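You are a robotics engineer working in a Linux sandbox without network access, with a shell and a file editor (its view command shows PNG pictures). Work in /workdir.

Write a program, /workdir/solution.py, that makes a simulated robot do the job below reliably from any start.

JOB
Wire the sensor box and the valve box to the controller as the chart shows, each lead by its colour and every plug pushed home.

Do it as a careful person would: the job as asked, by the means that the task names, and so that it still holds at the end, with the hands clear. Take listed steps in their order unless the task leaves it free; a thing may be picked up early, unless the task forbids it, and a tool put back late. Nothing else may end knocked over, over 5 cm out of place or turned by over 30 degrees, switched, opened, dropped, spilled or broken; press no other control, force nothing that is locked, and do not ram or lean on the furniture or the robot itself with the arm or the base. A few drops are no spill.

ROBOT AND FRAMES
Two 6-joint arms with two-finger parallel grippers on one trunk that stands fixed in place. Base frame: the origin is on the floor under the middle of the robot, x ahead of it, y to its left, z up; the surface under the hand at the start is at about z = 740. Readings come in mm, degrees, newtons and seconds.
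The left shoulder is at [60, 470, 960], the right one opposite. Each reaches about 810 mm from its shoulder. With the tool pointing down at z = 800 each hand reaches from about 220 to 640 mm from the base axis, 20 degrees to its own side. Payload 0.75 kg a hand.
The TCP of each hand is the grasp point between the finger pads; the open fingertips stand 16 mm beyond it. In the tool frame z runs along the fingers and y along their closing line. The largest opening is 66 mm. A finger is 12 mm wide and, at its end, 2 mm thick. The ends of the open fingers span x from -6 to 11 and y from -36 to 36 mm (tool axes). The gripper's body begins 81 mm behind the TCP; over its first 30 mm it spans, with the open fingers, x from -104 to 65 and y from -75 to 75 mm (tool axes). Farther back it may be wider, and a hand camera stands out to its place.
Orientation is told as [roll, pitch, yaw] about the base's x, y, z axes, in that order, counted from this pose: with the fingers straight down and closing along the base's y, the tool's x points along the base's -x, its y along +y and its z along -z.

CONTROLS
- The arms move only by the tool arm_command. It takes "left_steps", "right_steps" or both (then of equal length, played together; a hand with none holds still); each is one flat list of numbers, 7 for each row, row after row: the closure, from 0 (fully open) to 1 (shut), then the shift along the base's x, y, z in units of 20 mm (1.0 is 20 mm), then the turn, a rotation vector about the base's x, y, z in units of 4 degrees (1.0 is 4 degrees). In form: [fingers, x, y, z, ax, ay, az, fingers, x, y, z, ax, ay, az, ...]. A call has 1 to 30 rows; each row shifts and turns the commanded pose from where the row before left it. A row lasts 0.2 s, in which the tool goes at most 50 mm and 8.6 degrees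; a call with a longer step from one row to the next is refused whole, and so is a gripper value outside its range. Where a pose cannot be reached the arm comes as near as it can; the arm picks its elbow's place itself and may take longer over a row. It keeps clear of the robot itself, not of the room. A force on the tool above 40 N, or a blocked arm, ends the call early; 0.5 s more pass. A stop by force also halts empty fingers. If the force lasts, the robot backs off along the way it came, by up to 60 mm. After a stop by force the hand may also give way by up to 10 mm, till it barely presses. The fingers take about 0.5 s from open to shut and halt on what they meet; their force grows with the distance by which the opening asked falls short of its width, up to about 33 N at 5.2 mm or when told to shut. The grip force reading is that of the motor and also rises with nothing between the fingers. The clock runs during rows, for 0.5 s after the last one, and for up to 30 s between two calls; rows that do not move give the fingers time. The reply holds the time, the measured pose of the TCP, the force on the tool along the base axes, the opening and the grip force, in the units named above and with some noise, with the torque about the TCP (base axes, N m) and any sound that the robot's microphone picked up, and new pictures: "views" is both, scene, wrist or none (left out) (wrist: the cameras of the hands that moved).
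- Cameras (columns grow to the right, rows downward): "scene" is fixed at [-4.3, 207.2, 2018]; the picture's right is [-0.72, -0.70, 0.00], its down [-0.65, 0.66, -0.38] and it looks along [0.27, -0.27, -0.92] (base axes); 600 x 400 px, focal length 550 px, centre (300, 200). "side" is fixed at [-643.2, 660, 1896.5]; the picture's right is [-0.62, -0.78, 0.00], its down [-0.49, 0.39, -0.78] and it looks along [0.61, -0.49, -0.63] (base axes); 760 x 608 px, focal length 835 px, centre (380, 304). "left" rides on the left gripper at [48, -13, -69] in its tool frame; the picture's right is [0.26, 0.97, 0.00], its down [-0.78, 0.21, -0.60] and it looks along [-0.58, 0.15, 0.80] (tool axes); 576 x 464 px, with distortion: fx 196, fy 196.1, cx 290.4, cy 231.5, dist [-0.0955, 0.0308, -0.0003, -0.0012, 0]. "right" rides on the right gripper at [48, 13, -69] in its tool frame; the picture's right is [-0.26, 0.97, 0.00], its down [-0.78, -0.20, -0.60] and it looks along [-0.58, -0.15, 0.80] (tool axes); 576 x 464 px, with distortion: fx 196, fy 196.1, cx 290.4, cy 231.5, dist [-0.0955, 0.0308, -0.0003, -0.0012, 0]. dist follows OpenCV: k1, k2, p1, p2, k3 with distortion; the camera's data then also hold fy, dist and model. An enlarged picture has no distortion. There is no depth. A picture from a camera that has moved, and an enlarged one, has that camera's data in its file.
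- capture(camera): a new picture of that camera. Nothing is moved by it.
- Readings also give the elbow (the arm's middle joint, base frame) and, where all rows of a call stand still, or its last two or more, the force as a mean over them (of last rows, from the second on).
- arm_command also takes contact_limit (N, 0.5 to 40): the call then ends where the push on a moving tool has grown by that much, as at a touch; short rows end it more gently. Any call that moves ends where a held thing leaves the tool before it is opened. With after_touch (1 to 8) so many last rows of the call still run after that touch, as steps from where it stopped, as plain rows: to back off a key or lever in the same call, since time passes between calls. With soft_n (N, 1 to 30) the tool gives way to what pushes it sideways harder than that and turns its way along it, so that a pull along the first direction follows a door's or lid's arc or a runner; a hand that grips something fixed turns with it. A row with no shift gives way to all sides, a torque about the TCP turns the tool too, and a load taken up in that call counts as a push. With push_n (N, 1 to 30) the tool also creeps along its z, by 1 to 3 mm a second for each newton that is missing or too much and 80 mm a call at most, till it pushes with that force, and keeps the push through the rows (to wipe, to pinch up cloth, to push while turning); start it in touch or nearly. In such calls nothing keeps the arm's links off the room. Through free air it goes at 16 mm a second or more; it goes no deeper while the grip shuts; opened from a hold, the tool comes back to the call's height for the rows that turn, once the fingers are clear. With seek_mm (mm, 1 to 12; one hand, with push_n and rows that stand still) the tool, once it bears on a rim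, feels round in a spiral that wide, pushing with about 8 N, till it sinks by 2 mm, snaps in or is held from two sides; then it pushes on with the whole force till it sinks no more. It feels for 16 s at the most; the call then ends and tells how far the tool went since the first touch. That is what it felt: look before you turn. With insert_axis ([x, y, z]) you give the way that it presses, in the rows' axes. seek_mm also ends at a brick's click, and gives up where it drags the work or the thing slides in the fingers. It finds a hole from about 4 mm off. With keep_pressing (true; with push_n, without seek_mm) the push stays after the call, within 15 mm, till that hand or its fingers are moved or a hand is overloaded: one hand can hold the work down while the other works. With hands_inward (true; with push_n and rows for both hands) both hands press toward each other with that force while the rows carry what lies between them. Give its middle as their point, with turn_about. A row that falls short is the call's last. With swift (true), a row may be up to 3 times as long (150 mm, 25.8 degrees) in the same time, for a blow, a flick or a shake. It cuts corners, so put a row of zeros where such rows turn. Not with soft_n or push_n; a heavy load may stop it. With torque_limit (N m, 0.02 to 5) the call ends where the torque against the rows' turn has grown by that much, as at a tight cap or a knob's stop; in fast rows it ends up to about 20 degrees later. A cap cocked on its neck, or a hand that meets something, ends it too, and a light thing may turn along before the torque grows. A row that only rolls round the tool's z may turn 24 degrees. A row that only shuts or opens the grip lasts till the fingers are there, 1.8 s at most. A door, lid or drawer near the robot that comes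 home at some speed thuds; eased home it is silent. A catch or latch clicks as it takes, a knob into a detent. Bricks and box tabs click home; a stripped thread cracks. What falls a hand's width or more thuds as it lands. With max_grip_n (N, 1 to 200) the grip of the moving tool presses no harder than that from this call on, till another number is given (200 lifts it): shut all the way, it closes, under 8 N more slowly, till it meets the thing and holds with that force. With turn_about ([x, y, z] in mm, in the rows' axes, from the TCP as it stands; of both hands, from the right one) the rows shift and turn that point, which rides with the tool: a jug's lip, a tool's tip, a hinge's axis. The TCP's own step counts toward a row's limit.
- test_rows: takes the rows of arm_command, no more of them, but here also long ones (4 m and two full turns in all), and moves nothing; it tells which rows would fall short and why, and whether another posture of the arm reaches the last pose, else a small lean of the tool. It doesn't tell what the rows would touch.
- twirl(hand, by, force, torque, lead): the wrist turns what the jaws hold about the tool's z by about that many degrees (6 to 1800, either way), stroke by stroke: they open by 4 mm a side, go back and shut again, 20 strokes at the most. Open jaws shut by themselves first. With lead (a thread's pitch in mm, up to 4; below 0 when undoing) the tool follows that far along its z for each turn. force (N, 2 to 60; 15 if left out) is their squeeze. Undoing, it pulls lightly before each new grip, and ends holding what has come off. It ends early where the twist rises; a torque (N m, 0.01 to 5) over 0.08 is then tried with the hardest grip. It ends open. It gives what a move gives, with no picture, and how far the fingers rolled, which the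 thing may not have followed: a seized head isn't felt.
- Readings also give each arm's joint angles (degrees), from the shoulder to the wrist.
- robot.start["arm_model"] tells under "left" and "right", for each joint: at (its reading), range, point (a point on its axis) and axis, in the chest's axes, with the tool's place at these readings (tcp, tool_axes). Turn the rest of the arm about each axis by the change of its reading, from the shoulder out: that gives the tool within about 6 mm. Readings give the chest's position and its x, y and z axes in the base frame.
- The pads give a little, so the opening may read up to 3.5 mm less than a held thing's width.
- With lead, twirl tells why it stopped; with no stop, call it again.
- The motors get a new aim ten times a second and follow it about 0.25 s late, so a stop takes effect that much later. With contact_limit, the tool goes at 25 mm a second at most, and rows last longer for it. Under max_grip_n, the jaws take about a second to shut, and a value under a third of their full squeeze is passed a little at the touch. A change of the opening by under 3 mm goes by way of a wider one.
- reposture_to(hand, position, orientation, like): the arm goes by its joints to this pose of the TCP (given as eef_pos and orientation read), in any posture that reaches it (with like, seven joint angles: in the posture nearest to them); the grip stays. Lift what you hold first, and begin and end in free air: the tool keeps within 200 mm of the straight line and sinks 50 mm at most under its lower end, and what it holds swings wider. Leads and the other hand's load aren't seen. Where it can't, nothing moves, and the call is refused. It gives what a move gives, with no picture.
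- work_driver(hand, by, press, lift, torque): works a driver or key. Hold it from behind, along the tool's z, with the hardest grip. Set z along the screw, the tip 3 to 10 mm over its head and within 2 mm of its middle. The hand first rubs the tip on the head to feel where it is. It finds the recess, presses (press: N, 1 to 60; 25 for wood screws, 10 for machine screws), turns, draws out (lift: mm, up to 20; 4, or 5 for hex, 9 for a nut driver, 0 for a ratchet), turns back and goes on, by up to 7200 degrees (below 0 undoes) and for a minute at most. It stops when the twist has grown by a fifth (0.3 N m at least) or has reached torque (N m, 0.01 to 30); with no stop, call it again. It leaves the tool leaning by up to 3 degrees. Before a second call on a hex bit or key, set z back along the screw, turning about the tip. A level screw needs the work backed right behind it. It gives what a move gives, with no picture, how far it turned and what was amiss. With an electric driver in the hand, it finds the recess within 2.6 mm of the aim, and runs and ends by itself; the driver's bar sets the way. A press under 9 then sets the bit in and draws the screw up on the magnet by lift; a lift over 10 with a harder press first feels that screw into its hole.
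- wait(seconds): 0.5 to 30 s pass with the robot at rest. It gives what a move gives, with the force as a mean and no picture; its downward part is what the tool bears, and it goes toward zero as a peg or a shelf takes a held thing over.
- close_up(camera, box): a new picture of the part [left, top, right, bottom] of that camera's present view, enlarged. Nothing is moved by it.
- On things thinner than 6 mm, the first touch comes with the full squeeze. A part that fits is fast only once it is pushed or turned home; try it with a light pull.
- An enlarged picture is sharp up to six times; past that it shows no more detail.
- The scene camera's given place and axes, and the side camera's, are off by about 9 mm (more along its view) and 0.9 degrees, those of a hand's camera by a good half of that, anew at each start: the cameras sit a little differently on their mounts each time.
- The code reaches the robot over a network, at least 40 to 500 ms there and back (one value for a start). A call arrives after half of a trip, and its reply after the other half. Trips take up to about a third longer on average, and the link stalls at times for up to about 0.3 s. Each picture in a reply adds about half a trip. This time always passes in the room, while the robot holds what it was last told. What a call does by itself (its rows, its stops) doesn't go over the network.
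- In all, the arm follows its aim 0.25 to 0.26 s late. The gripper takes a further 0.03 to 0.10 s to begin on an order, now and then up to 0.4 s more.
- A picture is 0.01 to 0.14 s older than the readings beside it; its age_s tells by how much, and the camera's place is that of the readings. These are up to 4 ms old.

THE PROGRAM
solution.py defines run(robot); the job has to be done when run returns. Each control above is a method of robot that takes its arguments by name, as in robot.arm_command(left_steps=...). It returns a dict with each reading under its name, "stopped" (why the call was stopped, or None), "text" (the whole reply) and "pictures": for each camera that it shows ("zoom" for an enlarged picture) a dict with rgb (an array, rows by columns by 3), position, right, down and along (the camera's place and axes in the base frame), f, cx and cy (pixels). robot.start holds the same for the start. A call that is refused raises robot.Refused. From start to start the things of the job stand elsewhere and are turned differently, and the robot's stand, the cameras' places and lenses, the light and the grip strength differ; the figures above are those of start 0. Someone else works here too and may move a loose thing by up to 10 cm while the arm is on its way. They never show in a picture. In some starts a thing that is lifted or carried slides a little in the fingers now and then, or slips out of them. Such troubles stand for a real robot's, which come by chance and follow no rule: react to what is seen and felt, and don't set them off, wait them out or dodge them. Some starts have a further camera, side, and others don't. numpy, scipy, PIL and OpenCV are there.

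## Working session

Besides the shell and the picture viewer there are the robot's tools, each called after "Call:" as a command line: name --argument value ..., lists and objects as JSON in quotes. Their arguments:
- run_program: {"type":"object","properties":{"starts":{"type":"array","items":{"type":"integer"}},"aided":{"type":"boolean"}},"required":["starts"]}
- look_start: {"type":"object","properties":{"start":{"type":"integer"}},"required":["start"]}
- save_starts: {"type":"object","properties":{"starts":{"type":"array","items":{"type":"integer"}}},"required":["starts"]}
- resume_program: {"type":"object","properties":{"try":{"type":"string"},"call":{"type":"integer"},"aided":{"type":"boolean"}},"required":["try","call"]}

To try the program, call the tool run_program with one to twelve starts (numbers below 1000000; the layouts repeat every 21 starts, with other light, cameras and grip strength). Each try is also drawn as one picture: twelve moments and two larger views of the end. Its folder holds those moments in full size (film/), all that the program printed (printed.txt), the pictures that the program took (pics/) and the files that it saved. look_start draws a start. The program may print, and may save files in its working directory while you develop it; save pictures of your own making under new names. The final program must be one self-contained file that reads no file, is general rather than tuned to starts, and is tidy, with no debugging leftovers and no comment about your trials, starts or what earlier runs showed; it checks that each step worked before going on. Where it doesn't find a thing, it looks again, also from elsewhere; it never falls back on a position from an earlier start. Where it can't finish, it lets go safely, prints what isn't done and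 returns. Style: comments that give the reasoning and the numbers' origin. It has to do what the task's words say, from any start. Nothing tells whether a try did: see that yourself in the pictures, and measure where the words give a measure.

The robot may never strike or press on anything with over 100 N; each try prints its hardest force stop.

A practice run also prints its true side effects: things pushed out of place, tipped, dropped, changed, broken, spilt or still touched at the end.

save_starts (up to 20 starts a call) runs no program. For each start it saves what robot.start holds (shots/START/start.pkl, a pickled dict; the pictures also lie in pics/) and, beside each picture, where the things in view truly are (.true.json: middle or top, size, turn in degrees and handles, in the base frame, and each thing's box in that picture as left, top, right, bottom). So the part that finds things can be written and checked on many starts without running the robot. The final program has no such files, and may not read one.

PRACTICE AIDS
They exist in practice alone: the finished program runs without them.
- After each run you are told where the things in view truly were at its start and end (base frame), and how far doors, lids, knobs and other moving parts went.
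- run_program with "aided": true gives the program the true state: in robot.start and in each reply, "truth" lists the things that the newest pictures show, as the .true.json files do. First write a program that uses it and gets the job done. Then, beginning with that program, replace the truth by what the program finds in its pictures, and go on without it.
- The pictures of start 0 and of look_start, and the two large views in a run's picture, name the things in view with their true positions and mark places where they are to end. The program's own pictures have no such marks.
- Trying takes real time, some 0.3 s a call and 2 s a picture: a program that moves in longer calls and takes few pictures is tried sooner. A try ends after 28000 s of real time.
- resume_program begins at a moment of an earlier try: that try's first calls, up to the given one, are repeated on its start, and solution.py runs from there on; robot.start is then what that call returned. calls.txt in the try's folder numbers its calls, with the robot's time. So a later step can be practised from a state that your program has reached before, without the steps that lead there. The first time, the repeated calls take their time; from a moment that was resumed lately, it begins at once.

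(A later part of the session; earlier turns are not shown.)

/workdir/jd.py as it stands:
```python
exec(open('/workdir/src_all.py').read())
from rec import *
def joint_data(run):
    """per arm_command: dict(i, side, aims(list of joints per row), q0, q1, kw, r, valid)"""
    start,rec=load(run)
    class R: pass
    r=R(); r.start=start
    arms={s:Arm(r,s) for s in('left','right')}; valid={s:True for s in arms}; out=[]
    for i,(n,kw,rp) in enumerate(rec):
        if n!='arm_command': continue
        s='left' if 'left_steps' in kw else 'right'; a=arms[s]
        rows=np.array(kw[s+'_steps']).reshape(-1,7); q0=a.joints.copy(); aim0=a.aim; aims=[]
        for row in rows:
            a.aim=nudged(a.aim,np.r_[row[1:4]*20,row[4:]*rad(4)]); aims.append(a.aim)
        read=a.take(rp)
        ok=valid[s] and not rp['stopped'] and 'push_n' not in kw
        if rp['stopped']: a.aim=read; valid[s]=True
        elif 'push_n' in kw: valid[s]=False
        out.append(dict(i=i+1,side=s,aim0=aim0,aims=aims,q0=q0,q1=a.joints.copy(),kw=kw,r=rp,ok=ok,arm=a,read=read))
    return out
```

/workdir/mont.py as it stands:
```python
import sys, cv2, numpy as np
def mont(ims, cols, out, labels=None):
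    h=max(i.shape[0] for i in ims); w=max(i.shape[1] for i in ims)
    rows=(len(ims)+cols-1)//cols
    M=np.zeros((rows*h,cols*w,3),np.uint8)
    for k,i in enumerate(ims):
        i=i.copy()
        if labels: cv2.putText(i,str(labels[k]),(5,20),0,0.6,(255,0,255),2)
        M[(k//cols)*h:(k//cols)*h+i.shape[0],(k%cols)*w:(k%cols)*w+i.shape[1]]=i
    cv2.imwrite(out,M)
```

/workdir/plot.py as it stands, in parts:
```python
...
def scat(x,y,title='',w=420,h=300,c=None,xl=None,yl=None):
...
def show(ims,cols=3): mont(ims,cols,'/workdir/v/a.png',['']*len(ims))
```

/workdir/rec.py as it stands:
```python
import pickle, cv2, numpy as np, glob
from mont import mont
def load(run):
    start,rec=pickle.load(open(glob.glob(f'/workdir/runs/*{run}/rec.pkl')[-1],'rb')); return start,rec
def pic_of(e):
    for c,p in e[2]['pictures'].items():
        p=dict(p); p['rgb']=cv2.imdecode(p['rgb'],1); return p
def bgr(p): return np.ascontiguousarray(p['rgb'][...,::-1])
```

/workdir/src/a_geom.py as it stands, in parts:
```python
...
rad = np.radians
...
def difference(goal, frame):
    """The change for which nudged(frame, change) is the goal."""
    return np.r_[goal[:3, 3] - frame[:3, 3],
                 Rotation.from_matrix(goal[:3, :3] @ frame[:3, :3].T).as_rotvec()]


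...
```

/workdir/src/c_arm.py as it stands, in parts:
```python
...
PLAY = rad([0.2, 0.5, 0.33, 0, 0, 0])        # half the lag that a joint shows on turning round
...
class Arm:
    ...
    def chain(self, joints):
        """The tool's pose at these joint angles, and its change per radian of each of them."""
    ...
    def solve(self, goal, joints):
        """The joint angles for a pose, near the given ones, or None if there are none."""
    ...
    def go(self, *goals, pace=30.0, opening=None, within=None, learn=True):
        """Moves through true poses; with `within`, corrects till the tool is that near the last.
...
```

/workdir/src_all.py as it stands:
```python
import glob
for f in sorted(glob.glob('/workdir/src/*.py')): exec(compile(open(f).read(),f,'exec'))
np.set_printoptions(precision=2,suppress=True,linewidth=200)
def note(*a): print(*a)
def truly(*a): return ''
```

Call:
run_program --starts '[1,13]' --aided true

```text
start 1: the program ran to its end; ended at 588 s after 275 calls; force stops 0; side effects: none; picture: runs/016_start1/film.png
truly, at the start (base frame, mm): red lab lead middle [349.0, 183.0, 743.0]; red lab plug middle [428.0, 258.0, 746.0], turned -63.0 degrees; red lab plug middle [456.0, 204.0, 746.0], turned -63.0 degrees; yellow lab lead middle [317.0, 67.0, 743.0]; yellow lab plug middle [402.0, 134.0, 746.0], turned -67.0 degrees; yellow lab plug middle [425.0, 79.0, 746.0], turned -67.0 degrees; green lab lead middle [275.0, -2.0, 744.0]; green lab plug middle [382.0, 12.0, 746.0], turned -99.0 degrees; green lab plug middle [375.0, -49.0, 746.0], turned -97.0 degrees; blue lab lead middle [350.0, -212.0, 743.0]; blue lab plug middle [452.0, -176.0, 746.0], turned -86.0 degrees; blue lab plug middle [455.0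, -235.0, 746.0], turned -86.0 degrees
truly, at the end (base frame, mm): red lab lead middle [349.0, 183.0, 743.0]; red lab plug middle [428.0, 258.0, 746.0], turned -63.0 degrees; red lab plug middle [456.0, 204.0, 746.0], turned -63.0 degrees; yellow lab lead middle [317.0, 67.0, 743.0]; yellow lab plug middle [402.0, 134.0, 746.0], turned -67.0 degrees; yellow lab plug middle [425.0, 79.0, 746.0], turned -67.0 degrees; green lab lead middle [275.0, -2.0, 744.0]; green lab plug middle [382.0, 12.0, 746.0], turned -99.0 degrees; green lab plug middle [375.0, -49.0, 746.0], turned -97.0 degrees; blue lab lead middle [350.0, -212.0, 743.0]; blue lab plug middle [452.0, -176.0, 746.0], turned -86.0 degrees; blue lab plug middle [455.0, -235.0, 746.0], turned -86.0 degrees; pressure gauge middle [370.0, 655.0, 765.0], turned -90.0 degrees; orange t-shirt middle [439.0, -623.0, 764.0], its own corners (two of the hem, then the upper outer ends) [[371.0, -634.0, 741.0], [396.0, -632.0, 742.0], [472.0, -669.0, 741.0], [364.0, -514.0, 741.0]], the middle of its top edge [485.0, -574.0, 742.0], 21% lying open

start 13: the program ran to its end; ended at 603 s after 275 calls; force stops 0; side effects: none; picture: runs/016_start13/film.png
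truly, at the start (base frame, mm): red lab lead middle [297.0, 211.0, 743.0]; red lab plug middle [398.0, 251.0, 746.0], turned -84.0 degrees; red lab plug middle [403.0, 191.0, 746.0], turned -84.0 degrees; yellow lab lead middle [317.0, 142.0, 744.0]; yellow lab plug middle [419.0, 103.0, 746.0], turned -127.0 degrees; yellow lab plug middle [383.0, 55.0, 746.0], turned -127.0 degrees; green lab lead middle [359.0, -101.0, 743.0]; green lab plug middle [453.0, -53.0, 746.0], turned -73.0 degrees; green lab plug middle [470.0, -110.0, 746.0], turned -73.0 degrees; blue lab lead middle [270.0, -238.0, 743.0]; blue lab plug middle [349.0, -164.0, 746.0], turned -63.0 degrees; blue lab plug middle [376.0, -218.0, 746.0], turned -63.0 degrees
truly, at the end (base frame, mm): red lab lead middle [297.0, 211.0, 743.0]; red lab plug middle [398.0, 251.0, 746.0], turned -84.0 degrees; red lab plug middle [403.0, 191.0, 746.0], turned -84.0 degrees; yellow lab lead middle [317.0, 142.0, 744.0]; yellow lab plug middle [419.0, 103.0, 746.0], turned -127.0 degrees; yellow lab plug middle [383.0, 55.0, 746.0], turned -127.0 degrees; green lab lead middle [359.0, -101.0, 743.0]; green lab plug middle [453.0, -53.0, 746.0], turned -73.0 degrees; green lab plug middle [470.0, -110.0, 746.0], turned -73.0 degrees; blue lab lead middle [270.0, -238.0, 743.0]; blue lab plug middle [349.0, -164.0, 746.0], turned -63.0 degrees; blue lab plug middle [376.0, -218.0, 746.0], turned -63.0 degrees; pressure gauge middle [370.0, 655.0, 765.0], turned -90.0 degrees; orange t-shirt middle [439.0, -623.0, 764.0], its own corners (two of the hem, then the upper outer ends) [[371.0, -634.0, 741.0], [396.0, -632.0, 742.0], [472.0, -669.0, 741.0], [364.0, -514.0, 741.0]], the middle of its top edge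 [485.0, -574.0, 742.0], 21% lying open
```

```bash
cd /workdir && for s in 1 13; do grep -E "CREEP" runs/016_start$s/log.txt | cut -d' ' -f3- | tr -d ',' | cut -c1-170; done;  grep -E " P " runs/016_start1/log.txt | cut -d' ' -f3- | cut -c1-150
```

```text
left 225 A [[-3.8 -1.5 -4.2] [-1.6 -1.7 -0.2] [-0.3 -0.1 -0.5] [-0.3 -0.7 0.4] [0.8 1.0 -0.0] [-0.3 0.6 -1.4] [0.8 0.1 -0.2]]
left 225 B [[0.4 -0.7 0.8] [-0.2 0.1 -0.6] [-0.4 -0.4 -1.8] [-0.1 -0.1 -1.0] [0.5 0.6 0.1] [-0.5 1.0 -0.5] [0.6 -0.4 0.1]]
left 225 C [[-2.0 1.2 -0.8] [-0.3 -0.7 0.9] [0.7 -0.3 0.4] [0.3 0.0 -0.4] [1.9 1.6 0.7] [-1.4 -0.8 -0.4] [-1.2 0.5 -1.2]]
left 90 A [[-1.0 -1.8 -1.1] [-0.5 0.0 1.1] [-1.4 0.8 -0.0] [-0.4 0.0 0.5] [1.8 0.3 -0.5] [-0.5 0.3 -0.4] [-0.3 0.1 0.5]]
left 90 B [[1.3 -0.5 0.2] [0.5 -0.0 -0.6] [-0.8 0.8 -3.0] [1.1 -1.5 0.3] [-0.0 1.3 0.0] [0.0 0.5 -0.6] [-0.3 0.4 -0.4]]
left 90 C [[-1.9 0.8 -0.6] [-0.6 -0.1 1.2] [0.3 -1.3 -0.9] [0.6 0.7 -0.5] [0.2 0.2 -0.4] [-0.4 0.3 0.8] [-0.0 -0.1 0.1]]
left 0 A [[-2.7 2.1 -1.1] [-0.1 1.1 1.8] [0.6 0.2 0.2] [-0.4 -0.8 0.9] [0.7 0.7 -1.0] [-0.4 0.1 -0.1] [0.0 0.7 -0.7]]
left 0 B [[1.1 -1.0 -2.0] [0.6 0.5 0.1] [-0.3 0.9 0.5] [-0.3 1.2 -2.3] [-0.0 0.4 -0.4] [-0.5 0.1 1.0] [-0.6 -0.6 -0.6]]
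left 0 C [[-0.0 -0.7 1.5] [-0.2 -0.5 -1.5] [0.3 1.3 -0.2] [1.4 -0.5 1.0] [-1.0 -1.1 -0.3] [-0.7 -0.2 -0.2] [0.8 0.4 -1.0]]
left -45 A [[-0.1 -0.9 1.7] [-0.2 -0.7 1.2] [0.4 -0.0 -0.2] [-0.3 0.6 -0.3] [0.1 -0.4 -0.1] [1.3 0.6 0.6] [1.4 -2.0 1.5]]
left -45 B [[-1.1 2.0 -4.0] [0.1 0.8 -0.2] [0.3 -0.1 0.2] [-0.1 -0.4 -1.1] [-1.5 0.2 -1.5] [-0.0 0.8 -0.7] [0.9 0.3 0.7]]
left -45 C [[-0.9 0.5 -2.2] [1.4 -0.3 2.5] [-0.1 0.6 0.7] [-0.5 -0.5 -0.6] [0.1 -0.3 -1.6] [-0.6 0.7 -0.5] [0.1 -0.5 1.2]]
right 225 A [[-2.6 -0.2 -4.5] [-1.4 -0.1 -1.1] [-1.2 0.5 -1.6] [-2.0 0.3 -0.5] [0.8 -1.3 1.1] [-0.2 -0.2 -0.4] [-0.8 1.0 -0.1]]
right 225 B [[1.4 0.5 0.6] [0.5 -1.0 -1.4] [-0.1 0.2 -0.9] [-0.5 0.0 -1.2] [0.5 -0.4 -0.8] [0.5 0.1 0.5] [0.5 0.5 0.9]]
right 225 C [[0.2 0.1 2.0] [0.4 -0.1 -0.7] [-1.5 -1.5 -2.1] [-1.0 0.4 -0.6] [-0.5 -0.8 -0.2] [-0.0 0.9 0.7] [1.1 0.2 -0.1]]
right 90 A [[-0.3 0.1 0.5] [-0.9 -0.2 0.8] [-0.7 -0.4 0.3] [0.1 -1.0 -1.1] [-0.1 0.2 0.4] [-0.7 -0.4 -0.1] [0.0 0.3 0.2]]
right 90 B [[0.4 -1.9 -2.8] [1.1 -0.1 0.5] [0.1 -0.1 -1.3] [-1.4 0.7 -0.7] [0.8 0.5 0.5] [-0.7 -0.4 -0.8] [1.1 0.1 -0.0]]
right 90 C [[-0.5 -0.7 -0.8] [-1.1 0.0 2.3] [-0.3 1.1 -0.7] [1.9 1.5 -0.4] [-1.9 -1.0 -1.2] [1.1 -0.8 0.6] [-0.5 -0.9 0.4]]
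right 0 A [[-0.8 -0.2 0.4] [-1.8 0.2 1.8] [0.1 1.0 0.5] [-0.1 -0.7 0.5] [-0.7 -0.2 -0.3] [0.7 -0.8 -0.4] [-0.3 -0.4 0.1]]
right 0 B [[0.4 0.9 0.2] [1.9 -1.6 -2.3] [-0.1 -0.3 -2.0] [-0.6 -0.1 -0.5] [-0.6 0.9 -0.2] [0.2 1.0 0.1] [-0.2 -0.0 0.3]]
right 0 C [[-2.0 -2.6 -3.2] [1.5 0.1 2.4] [0.0 0.1 1.5] [-1.7 0.4 -1.5] [0.8 -0.0 0.8] [0.5 -0.6 -0.8] [-0.8 -0.3 -0.5]]
left 225 A [[-1.8 -0.8 -3.2] [-1.3 -0.8 -0.9] [-0.4 0.6 -0.9] [-0.3 0.1 -0.5] [0.2 1.3 -0.6] [-0.3 0.6 -0.2] [0.8 -2.2 -0.5]]
left 225 B [[0.9 1.3 0.7] [-1.1 0.5 -0.5] [-0.3 0.2 -1.8] [-0.2 -0.7 -0.3] [-0.0 0.9 -1.2] [-0.0 -1.1 -0.6] [0.0 -0.1 -0.3]]
left 225 C [[-0.7 0.9 -0.1] [0.3 0.1 0.7] [1.3 -1.1 1.6] [-0.1 0.1 -0.6] [0.0 -0.1 -0.4] [-0.9 1.6 -0.6] [-0.1 0.8 -0.3]]
left 90 A [[-1.3 -1.9 1.0] [-0.8 -0.7 0.6] [0.3 0.2 -0.1] [-0.4 0.4 0.0] [0.2 0.3 -0.2] [-0.6 -0.3 -0.7] [-0.2 0.1 -0.7]]
left 90 B [[-0.5 2.7 -2.7] [0.7 0.1 0.2] [1.4 -0.1 0.2] [0.3 -0.9 -0.7] [-0.0 0.2 0.3] [-0.4 0.1 0.3] [0.1 0.0 0.3]]
left 90 C [[1.2 -2.6 1.5] [-0.2 0.5 0.3] [1.5 1.5 -0.1] [-0.8 2.0 -0.3] [-0.9 -1.5 -0.8] [-0.8 0.4 0.1] [1.4 -0.2 -0.6]]
left 0 A [[-1.0 -0.9 2.4] [-0.6 0.4 0.3] [-0.9 -0.2 0.4] [0.5 -0.1 0.2] [0.1 -0.3 0.1] [0.7 0.5 0.2] [-0.6 0.8 -0.4]]
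left 0 B [[-0.5 -0.2 -2.2] [1.0 1.2 -1.3] [-0.4 -0.9 -0.4] [0.9 -0.4 -0.4] [0.4 -0.1 0.2] [0.6 0.1 0.1] [-1.1 0.4 0.2]]
left 0 C [[-0.1 0.1 0.0] [0.3 0.6 0.0] [-1.3 -0.6 -1.1] [0.5 -0.4 0.1] [-0.0 0.5 1.0] [-0.5 0.3 -0.1] [-0.8 -0.1 -0.5]]
left -45 A [[-0.6 -1.2 1.7] [0.0 -0.3 0.9] [-0.0 0.1 1.2] [0.6 -0.2 -0.6] [0.4 -1.7 0.5] [-1.1 0.7 -0.5] [-0.6 0.3 -0.7]]
left -45 B [[1.1 1.2 -2.9] [0.3 0.7 -0.2] [0.5 0.5 -0.0] [-0.3 -0.7 -0.0] [-0.1 -0.2 -1.0] [-0.3 0.5 -0.7] [-0.6 0.1 0.3]]
left -45 C [[-0.4 0.7 -0.6] [0.8 0.1 1.3] [0.0 0.1 -0.8] [-0.9 0.1 -0.1] [1.1 1.4 -0.0] [0.4 -1.4 0.1] [-0.1 0.2 0.1]]
right 225 A [[-4.3 1.2 -4.5] [-2.1 0.3 -1.8] [-0.3 0.0 -0.3] [0.1 -0.2 -0.8] [0.4 -1.2 0.3] [0.4 -0.3 -0.5] [-0.2 1.2 0.9]]
right 225 B [[1.1 -0.5 -0.5] [-0.0 0.5 -0.2] [-0.6 -0.1 -2.1] [-0.6 0.2 -0.2] [-0.2 -0.2 0.3] [0.3 -0.7 -0.5] [0.6 -0.3 0.0]]
right 225 C [[-0.5 0.5 1.2] [0.0 -1.2 -1.3] [-0.7 0.3 -0.7] [0.4 1.0 -1.1] [1.1 -1.1 0.8] [-0.9 -0.2 0.8] [0.3 0.1 -0.1]]
right 90 A [[-1.8 1.0 -0.0] [0.1 0.3 0.2] [-0.9 0.4 0.2] [-0.2 0.3 -0.5] [-0.5 -0.6 0.1] [0.4 0.6 -0.1] [0.4 -0.9 0.0]]
right 90 B [[0.4 0.4 -2.0] [0.3 -0.7 0.1] [0.0 0.6 0.1] [-1.0 -0.7 -0.6] [1.2 -0.0 -0.2] [0.0 0.4 -0.2] [-0.2 -1.1 -0.2]]
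right 90 C [[-0.8 0.2 0.1] [0.1 1.0 0.2] [-0.5 -1.0 -0.9] [-0.2 -0.6 -0.8] [-0.3 -0.3 0.1] [0.3 0.4 0.2] [-0.1 0.7 0.7]]
right 0 A [[-0.8 -0.2 0.8] [0.1 -0.0 0.2] [-1.2 0.5 0.3] [-0.7 -0.6 -0.0] [0.2 0.1 0.1] [0.3 0.0 -0.2] [-0.2 -0.2 0.4]]
right 0 B [[-1.3 -1.4 -7.1] [2.1 1.1 2.6] [1.2 -0.4 1.2] [0.3 -0.2 -0.4] [-0.3 -0.6 -0.1] [-0.3 1.4 -0.1] [-0.5 -0.8 -0.7]]
right 0 C [[1.3 1.9 0.6] [-0.6 -1.9 -0.4] [-0.5 -1.0 -0.4] [0.2 0.5 0.0] [-0.3 0.2 -0.3] [-0.4 0.4 0.8] [0.2 -0.9 -0.1]]
left 225 6 [502.2  267.73 785.05] F [-2.7  0.1  1. ] lag [0. 0. 0.] model [0. 0. 0.]
left 225 10 [502.39 267.68 784.72] F [-10.2  -0.4   6.6] lag [5.32 3.35 3.14] model [ 4.57  6.83 -0.34]
left 225 14 [502.39 267.68 784.72] F [-11.4   1.7   4.2] lag [9.86 3.07 7.43] model [5.35 1.98 2.  ]
left 225 14 [502.51 267.76 784.66] F [-16.4   0.7   7.4] lag [13.57  6.56  9.84] model [8.99 7.98 1.92]
left 225 18 [502.6  267.76 784.64] F [-17.3   2.1   5.5] lag [17.24  7.19 13.58] model [9.72 4.73 3.69]
left 225 18 [502.62 267.77 784.66] F [-19.6   0.6   2.7] lag [20.42 10.42 15.9 ] model [13.68  8.92  5.83]
left 90 6 [502.33 132.5  784.57] F [-4.9  0.2  5.1] lag [0. 0. 0.] model [0. 0. 0.]
left 90 10 [502.43 132.57 784.57] F [-9.6  0.6  3.3] lag [8.08 4.33 4.5 ] model [7.56 4.46 3.24]
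left 90 14 [502.54 132.58 784.49] F [-12.    0.4   5.2] lag [15.13  9.26  7.74] model [10.84  8.56  2.73]
left 90 14 [502.65 132.65 784.41] F [-16.2   1.9   5.2] lag [19.56 10.82 11.39] model [15.52 10.13  4.79]
left 90 18 [502.66 132.66 784.42] F [-20.5   3.8   4.4] lag [25.36 15.28 14.53] model [20.15 10.61  7.57]
left 90 18 [502.77 132.73 784.34] F [-20.6   1.5   3.8] lag [27.35 19.27 15.55] model [23.46 16.34  7.39]
left 0 6 [501.77  46.79 782.2 ] F [-4.3 -0.6 -0.4] lag [0. 0. 0.] model [0. 0. 0.]
left 0 10 [501.95  46.77 781.98] F [-10.2   3.2   4.3] lag [8.54 6.49 2.12] model [ 4.14  2.63 -0.49]
left 0 14 [502.15  46.8  781.87] F [-14.4   4.2   5.9] lag [20.39 16.15  5.78] model [10.63  7.83  0.15]
left 0 14 [502.2   46.94 781.8 ] F [-18.8   6.7   4.6] lag [27.14 21.55  8.83] model [16.3   8.54  4.34]
left 0 18 [502.19  47.07 781.88] F [-18.2   0.1   0.5] lag [36.27 31.65  9.87] model [27.63 21.59  5.29]
left 0 18 [502.29  46.97 781.78] F [-18.3   2.    3.4] lag [36.14 31.51 10.26] model [23.49 18.44  3.3 ]
left -45 6 [501.71  -0.18 783.08] F [-2.4 -2.2  2.1] lag [0. 0. 0.] model [0. 0. 0.]
left -45 10 [501.89  -0.2  782.87] F [-11.4   2.3   3.3] lag [12.36  6.6   5.22] model [13.48  6.77  4.33]
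left -45 14 [502.1   -0.11 782.69] F [-13.    3.1   4.5] lag [21.97 13.81  8.26] model [15.48  8.41  4.05]
left -45 14 [502.06  -0.11 782.66] F [-19.1   5.9   3.4] lag [30.27 19.81 11.43] model [25.86 12.77  8.92]
left -45 18 [502.17  -0.   782.57] F [-17.7   1.5   2.7] lag [38.1  28.36 11.99] model [31.06 20.53  7.15]
left -45 18 [502.11   0.07 782.66] F [-19.8   3.2  -1.7] lag [41.97 30.79 13.76] model [34.84 18.45 13.45]
right 225 6 [ 503.08 -186.91  783.92] F [-1.1 -0.8  0.2] lag [0. 0. 0.] model [0. 0. 0.]
right 225 10 [ 503.34 -187.04  783.93] F [-9.5 -1.2  2.1] lag [ 9.19 -8.8   2.54] model [ 9.22 -8.3   1.93]
right 225 14 [ 503.32 -187.07  783.92] F [-13.4  -0.6   3.2] lag [ 15.24 -14.51   4.7 ] model [ 14.25 -14.17   2.48]
right 225 14 [ 503.4  -187.04  783.92] F [-13.5  -0.5   3. ] lag [ 17.17 -15.52   6.42] model [ 14.55 -14.47   2.62]
right 225 18 [ 503.39 -187.07  783.9 ] F [-18.6  -1.3   3.5] lag [ 22.9  -19.64   9.21] model [ 19.81 -17.94   4.37]
right 225 18 [ 503.38 -186.97  783.9 ] F [-19.7  -1.3   2.1] lag [ 24.42 -21.09  10.59] model [ 21.67 -18.72   5.69]
right 90 6 [503.25 -51.16 783.65] F [-2.4  2.2  2.6] lag [0. 0. 0.] model [0. 0. 0.]
right 90 10 [503.23 -51.16 783.74] F [-9.9 -2.2  2.8] lag [11.64 -5.71  4.76] model [ 9.28 -2.14  4.12]
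right 90 14 [503.4  -51.07 783.81] F [-16.5  -4.    4.3] lag [ 22.97 -15.47   7.54] model [20.56 -9.65  5.98]
right 90 14 [503.32 -51.04 783.89] F [-15.7  -2.7   1.2] lag [ 25.48 -19.13   8.83] model [ 22.31 -10.69   8.08]
right 90 18 [503.38 -51.01 783.99] F [-19.6  -3.    2.2] lag [ 33.8  -27.61   9.76] model [ 30.28 -17.1    8.87]
right 90 18 [503.26 -51.01 783.97] F [-17.3   0.2   0.3] lag [ 35.95 -30.96  10.16] model [ 31.47 -20.65   8.75]
right 0 6 [503.31  37.09 784.34] F [-2.2  4.2  3.5] lag [0. 0. 0.] model [0. 0. 0.]
right 0 10 [503.51  37.33 784.43] F [-9.8 -3.6  4.7] lag [12.15 -4.26  6.97] model [5.43 1.97 5.  ]
right 0 14 [503.51  37.36 784.61] F [-21.5 -11.    4.2] lag [ 29.72 -16.8   11.04] model [24.61 -5.11 13.31]
right 0 14 [503.42  37.26 784.72] F [-15.   -3.3   3.9] lag [ 32.14 -23.57   8.56] model [21.91 -9.61  7.74]
right 0 18 [503.46  37.74 784.8 ] F [-22.2  -7.7   4.5] lag [ 45.98 -34.14  11.75] model [ 33.7  -14.75  11.75]
right 0 18 [503.51  37.71 785.01] F [-23.1  -7.2   3.6] lag [ 50.39 -40.11  11.63] model [ 37.81 -17.5   12.89]
```

```bash
cd /workdir
cat > t31.py <<'EOF'
exec(open('jd.py').read())
from scipy.optimize import nnls
np.set_printoptions(precision=2,suppress=True,linewidth=220)
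def seqs_of(run):
    seqs=[]; D={d['i']:d for d in joint_data(run)}; last=-9
    for l in open(f'runs/{run}/log.txt'):
        w=l.split()
        if w[1]!='P': continue
        i=int(w[0][1:-1]); d=D[i]; s=d['side']
        if i!=last+1: seqs.append([])
        last=i
        J=d['arm'].chain(d['q1'])[1].copy(); J[:3]/=1000
        f=np.r_[d['r'][s+'_wrist_force'],d['r'][s+'_wrist_torque']]
        if f[0]<-5.5: seqs[-1].append((J,f,difference(d['aims'][-1],d['read']),s,w[3]))
    return [q for q in seqs if len(q)>2]
for runs in (['014_start1'],['016_start1'],['016_start13'],['014_start1','016_start1'],['014_start7','014_start1','016_start1','016_start13']):
  seqs=sum((seqs_of(r) for r in runs),[])
  for side in ('left','right'):
    A=[];b=[]
    for q in seqs:
        if q[0][3]!=side: continue
        f0=np.mean([e[1] for e in q],0); x0=np.mean([e[2] for e in q],0)
        for J,f,x,s,y in q:
            tau=-J.T@(f-f0); M=J*tau; M[:3]*=1000; W=np.array([1,1,1,100,100,100])
            A.append(M*W[:,None]); b.append((x-x0)*W)
    A,b=np.concatenate(A),np.concatenate(b)
    c,r=nnls(A,b); print(runs,side,'K',1/np.maximum(c,1e-4),'rms',(A@c-b).reshape(-1,6).std(0),'of',b.reshape(-1,6).std(0))
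# joint-wise
seqs=seqs_of('016_start1')+seqs_of('016_start13')
for q in seqs:
    J=q[0][0]; df=np.mean([e[1] for e in q[-2:]],0)-q[0][1]; dx=np.mean([e[2] for e in q[-2:]],0)-q[0][2]
    dq=np.linalg.solve(J,dx*[.001,.001,.001,1,1,1]); tau=-J.T@df
    print(q[0][3:],'dq',np.degrees(dq),'tau',tau,'K',(tau/dq).round())
EOF
python3 t31.py
```

```text
['014_start1'] left K [   83.73  2366.76   437.09    43.07   106.42 10000.  ] rms [1.5  1.64 0.63 0.17 0.13 0.32] of [5.8  2.88 1.34 0.48 0.9  0.68]
['014_start1'] right K [   87.17 10000.     742.78    83.65    80.53    16.43] rms [2.07 1.94 0.64 0.33 0.27 0.38] of [7.75 3.85 1.43 0.68 1.08 0.8 ]
['016_start1'] left K [   74.99  6547.61   161.81    59.69 10000.   10000.  ] rms [2.12 2.36 1.61 0.29 0.41 0.44] of [10.37  8.34  4.38  0.44  1.32  1.69]
['016_start1'] right K [   75.63  1370.56   282.43    67.06 10000.      20.74] rms [1.18 1.74 0.97 0.38 0.27 0.45] of [11.18 10.08  2.92  0.44  1.1   1.82]
['016_start13'] left K [   82.48  8072.6    164.32    44.09 10000.   10000.  ] rms [1.5  2.48 1.46 0.52 0.34 0.49] of [10.54  7.47  4.48  0.63  1.46  1.56]
['016_start13'] right K [   82.83 10000.     168.31    39.8  10000.     484.64] rms [1.6  2.35 2.   0.67 0.42 0.34] of [12.62  9.9   4.54  0.48  1.47  1.81]
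['014_start1', '016_start1'] left K [   76.62  1172.64   194.1     55.95   541.14 10000.  ] rms [1.81 2.09 1.44 0.28 0.35 0.39] of [8.5  6.35 3.3  0.46 1.14 1.31]
['014_start1', '016_start1'] right K [  79.28 2612.28  493.69   59.68   94.63   18.16] rms [1.76 2.11 1.04 0.31 0.26 0.38] of [9.43 7.31 2.21 0.58 1.09 1.35]
['014_start7', '014_start1', '016_start1', '016_start13'] left K [   79.72   848.92   210.1     46.26   330.79 10000.  ] rms [1.59 2.13 1.47 0.35 0.32 0.41] of [8.61 6.2  3.45 0.51 1.2  1.29]
['014_start7', '014_start1', '016_start1', '016_start13'] right K [  81.25 1976.22  302.28   47.91  147.04   32.92] rms [1.7  2.25 1.59 0.4  0.33 0.4 ] of [10.29  7.97  3.07  0.56  1.21  1.47]
('left', '225') dq [-1.26 -0.83 -0.66 -1.34 -0.79  0.76] tau [-0.77 -2.75 -4.08 -0.51 -1.48 -0.06] K [ 35. 189. 355.  22. 108.  -5.]
('left', '90') dq [-2.91 -1.01 -0.64 -1.64 -0.82  0.19] tau [-4.22 -2.97 -5.16 -1.51 -1.99  0.01] K [ 83. 168. 460.  53. 139.   4.]
('left', '0') dq [-4.38 -0.79  0.01 -0.88 -0.87 -0.13] tau [-5.13 -0.48 -2.92 -0.83 -1.46 -0.06] K [    67.     35. -20672.     54.     96.     25.]
('left', '-45') dq [-3.08 -0.65  0.05 -0.68 -0.3  -0.21] tau [-3.5  -2.57 -2.48 -0.7  -0.9  -0.02] K [   65.   227. -2628.    59.   171.     5.]
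('right', '225') dq [-2.   -0.58 -0.19 -0.64 -0.79 -0.58] tau [-2.73 -1.02 -2.7  -0.93 -0.74 -0.07] K [ 78. 101. 798.  83.  54.   7.]
('right', '90') dq [-3.92 -1.11  0.94 -2.23 -1.52  0.68] tau [-5.31 -3.12 -4.41 -1.94 -1.86  0.04] K [  78.  160. -270.   50.   70.    4.]
('right', '0') dq [-3.88 -1.24  1.89 -1.69 -1.1   0.6 ] tau [-4.98 -2.11 -2.98 -1.16 -1.36 -0.02] K [ 73.  98. -91.  40.  70.  -2.]
('left', '225') dq [-1.88 -0.77 -0.5  -1.3  -1.29  0.43] tau [-2.23 -0.68 -5.01 -0.74 -2.06  0.04] K [ 68.  51. 571.  33.  91.   6.]
('left', '90') dq [-2.45 -0.74 -0.69 -1.41 -1.1  -0.06] tau [-3.81 -1.13 -3.6  -1.34 -1.64 -0.04] K [ 89.  88. 299.  54.  85.  37.]
('left', '0') dq [-3.5  -0.81 -0.05 -1.29 -1.3   0.33] tau [-4.62 -2.63 -5.24 -0.86 -2.44 -0.04] K [  76.  187. 5757.   38.  107.   -7.]
('left', '-45') dq [-4.07 -0.98  0.03 -1.88 -1.2   0.51] tau [-5.44 -2.55 -4.35 -1.2  -2.14 -0.05] K [   77.   149. -8166.    37.   102.    -6.]
('right', '225') dq [-2.31 -0.68 -0.51 -1.34 -0.66  0.16] tau [-2.88  0.48 -1.76 -0.8  -0.86 -0.03] K [ 71. -40. 198.  34.  74. -11.]
('right', '90') dq [-3.28 -1.06  0.11 -2.03 -1.31  0.21] tau [-4.74 -1.69 -3.4  -1.79 -1.89 -0.05] K [   83.    91. -1848.    50.    83.   -12.]
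('right', '0') dq [-4.91 -1.76  2.14 -2.07 -2.14  0.61] tau [-6.77 -2.7  -3.89 -1.63 -2.05  0.03] K [  79.   88. -104.   45.   55.    2.]
```

```bash
cd /workdir && cat > t32.py <<'EOF'
exec(open('jd.py').read())
from plot import *
np.set_printoptions(precision=2,suppress=True,linewidth=220)
X=[];Y=[];C=[];c=0
for run in ['016_start13','016_start1']:
    D={d['i']:d for d in joint_data(run)}; last=-9
    for l in open(f'runs/{run}/log.txt'):
        w=l.split()
        if w[1]!='P': continue
        i=int(w[0][1:-1]); d=D[i]; s=d['side']
        if i!=last+1: c+=1
        last=i
        a=d['arm']; A=a.solve(d['aims'][-1],d['q1'])
        if A is None: print('unreachable',run,w[2:5]); continue
        J=a.chain(d['q1'])[1].copy(); J[:3]/=1000
        f=np.r_[d['r'][s+'_wrist_force'],d['r'][s+'_wrist_torque']]
        X.append(np.degrees(A-d['q1'])); Y.append(-J.T@f); C.append(c)
X,Y,C=np.array(X),np.array(Y),np.array(C)
for j in range(6):
    x=X[:,j].copy(); y=Y[:,j].copy()
    for k in set(C): x[C==k]-=x[C==k].mean(); y[C==k]-=y[C==k].mean()
    print(j,'Nm/rad',np.degrees((x@y)/(x@x)),np.degrees((y@y)/(x@y)))
show([scat(X[:,j],Y[:,j],f'j{j} torque vs lag',c=C,w=520,h=380,xl=(X[:,j].min(),X[:,j].max()),yl=(Y[:,j].min(),Y[:,j].max())) for j in range(6)])
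EOF
python3 t32.py
```

```text
0 Nm/rad 76.45544794099737 79.20727312587458
1 Nm/rad 211.38683591273912 508.39448701620427
2 Nm/rad 210.45711837039255 298.08823224860834
3 Nm/rad 51.32659139917124 60.89505638682857
4 Nm/rad 105.39781647328874 133.9386600120685
5 Nm/rad 1.989821656225592 23.987622154060052
```

View /workdir/v/a.png

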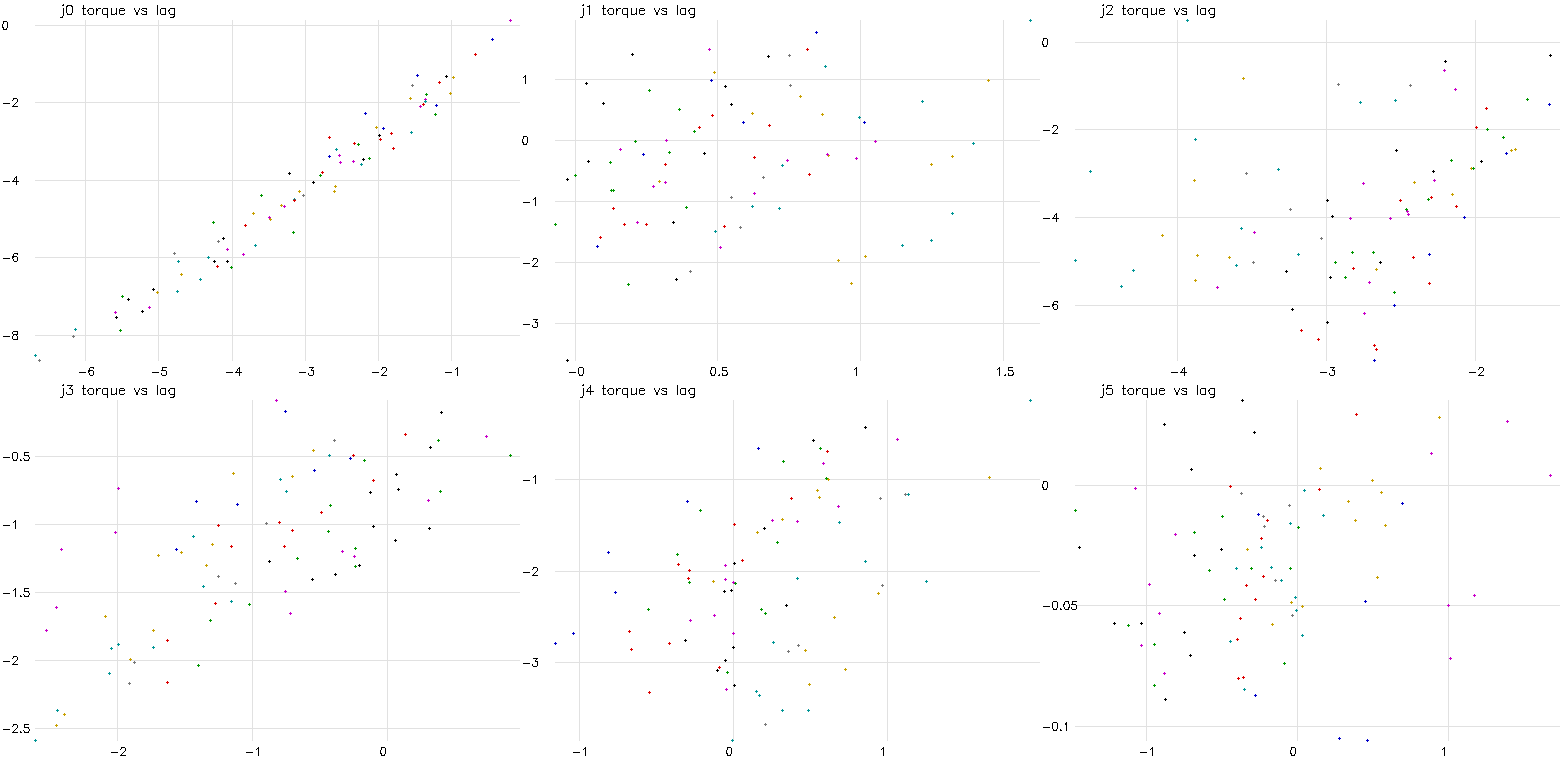

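```bash
cd /workdir
awk -F'[][]' '$2>=350 && $2<=402' runs/012_start8/log.txt | grep -v " tip " | cut -c1-260; echo; awk -F'[][]' '$2>=462 && $2<=483' runs/012_start8/log.txt | grep -v " tip " | cut -c1-260; cat sheet.py
```

```text
[350] over left {'yellow': [(453.0, 72.0, -74, 70)], 'green': [(503.0, 19.0, 58, 84)]}
[350] steps [(4, 5.2), (5, 5.8)] shadow [0. 4.]
[350] STEP yellow 4 left [452.96  72.28 743.53] 25.00
[352] hover yellow [452.96  72.28 743.53] [([462.1, 71.1, 754.3], -76, 75)] [(500, 190, 776, 180, 1), (448, 78, 746, 104, 0)]
[352] way down 373 ((0.11666666666666667), 0, -14) plain 0.00
[361] down [3.11 0.11 6.22] [-5.5  3.5  7.4]
[362] grip 10.90
[366] held [(62, 13, 22), (62, 13, 22), (64, 13, 23), (62, 13, 22), (62, 13, 22)]
[366] slip [ 0.02 -0.02 -1.    0.03 -0.43  0.07] rim 0.00 [(500, 190, 776, 180, 1), (466, 7, 765, 182, 3)]
[369] enter [ 5.42 -0.42  1.62] [(500, 190, 776, 180, 1), (486, 12, 767, 182, 1)]
[370] push 14 [24.83  1.99  5.53] None 11.00 [(500, 190, 776, 180, 1), (497, 17, 780, 142, -55)]
[371] held [(29, 3, 2), (38, 2, 14), (43, 5, 15), (43, 5, 15), (66, 10, 9)]
[371] slip [  4.16  -0.31 -11.54  -1.    52.29  -0.78] rim 0.00 [(500, 190, 776, 180, 1), (497, 17, 780, 142, -55)]
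[375] held [(30, 3, 3), (43, 4, 17), (64, 11, 7), (44, 5, 16), (43, 4, 17)]
[375] slip None rim 0.00 [(500, 190, 776, 180, 0), (457, 9, 773, 145, -51)]
[396] push 14 [24.98 -8.4  12.64] None 11.00 [(500, 190, 776, 181, 0), (498, 6, 787, 143, -55)]
[402] held [(0, 0, 0), (71, 13, 11), (44, 4, 16), (72, 13, 11), (40, 2, 14)]
[402] slip [  3.97  -0.02 -10.61  -0.19  51.51  -0.08] rim 0.00 [(500, 190, 776, 181, 0), (454, 10, 771, 145, -51)]
[402] put down [434.71  12.53 755.65] -0.62

[462] over left {'yellow': [(439.0, 14.0, -2, 89)], 'green': [(506.0, 37.0, 67, 80)]}
[462] steps [(4, 2.2), (5, 5.8)] shadow [0.   1.71]
[462] STEP yellow 4 left [438.9   13.99 743.53] 25.00
[464] hover yellow [438.9   13.99 743.53] [([440.8, 13.4, 751.5], -3, 87)] [(500, 190, 776, 181, 0), (436, 21, 747, -2, 0)]
[464] way down 186 ((0.0), 0, 0) plain 0.00
[469] down [ 1.15 -1.35  2.35] [-0.4  0.   2.2]
[470] grip 11.50
[472] held [(70, 14, 22), (69, 14, 22), (65, 4, 20), (69, 14, 22), (70, 14, 22)]
[472] slip [-1.42  0.    0.18 -0.27  2.06 -0.56] rim 0.00 [(500, 190, 776, 181, 0), (467, 10, 765, 1, 0)]
[481] enter [ 5.13 -0.47  1.21] [(500, 190, 776, 181, 0), (486, 13, 768, -1, 2)]
[482] push 14 [27.97  3.66 10.82] None 11.30 [(500, 190, 776, 180, 0), (502, 19, 781, 43, -65)]
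[483] held [(11, 2, 5), (6, 0, 5), (18, 2, 12), (9, 0, 2), (1, 0, 0)]
[483] slip None rim 0.00 [(500, 190, 776, 180, 0), (502, 19, 781, 43, -65)]
# sheet.py run cols scale calls...: montage of the pictures of these calls (a-b ranges allowed), turned upright
import sys
from rec import *
start,rec=load(sys.argv[1]); cols=int(sys.argv[2]); sc=float(sys.argv[3]); want=set()
for a in sys.argv[4:]:
    p=a.split('-'); want|=set(range(int(p[0]),int(p[-1])+1))
ims=[(i+1,bgr(pic_of(e))) for i,e in enumerate(rec) if i+1 in want and e[2]['pictures']]
mont([cv2.resize(cv2.rotate(m,cv2.ROTATE_180),(int(576*sc),int(464*sc)),interpolation=cv2.INTER_AREA) for i,m in ims],cols,'/workdir/v/a.png',[i for i,m in ims])
print(len(ims),ims[0][1].shape)
```

```bash
cd /workdir && python3 sheet.py 012_start8 4 0.7 104 107 108 168 169 312 313 314 315 316 317 318 319 320 348-352 366 464 472
```

```text
12 (461, 576, 3)
```

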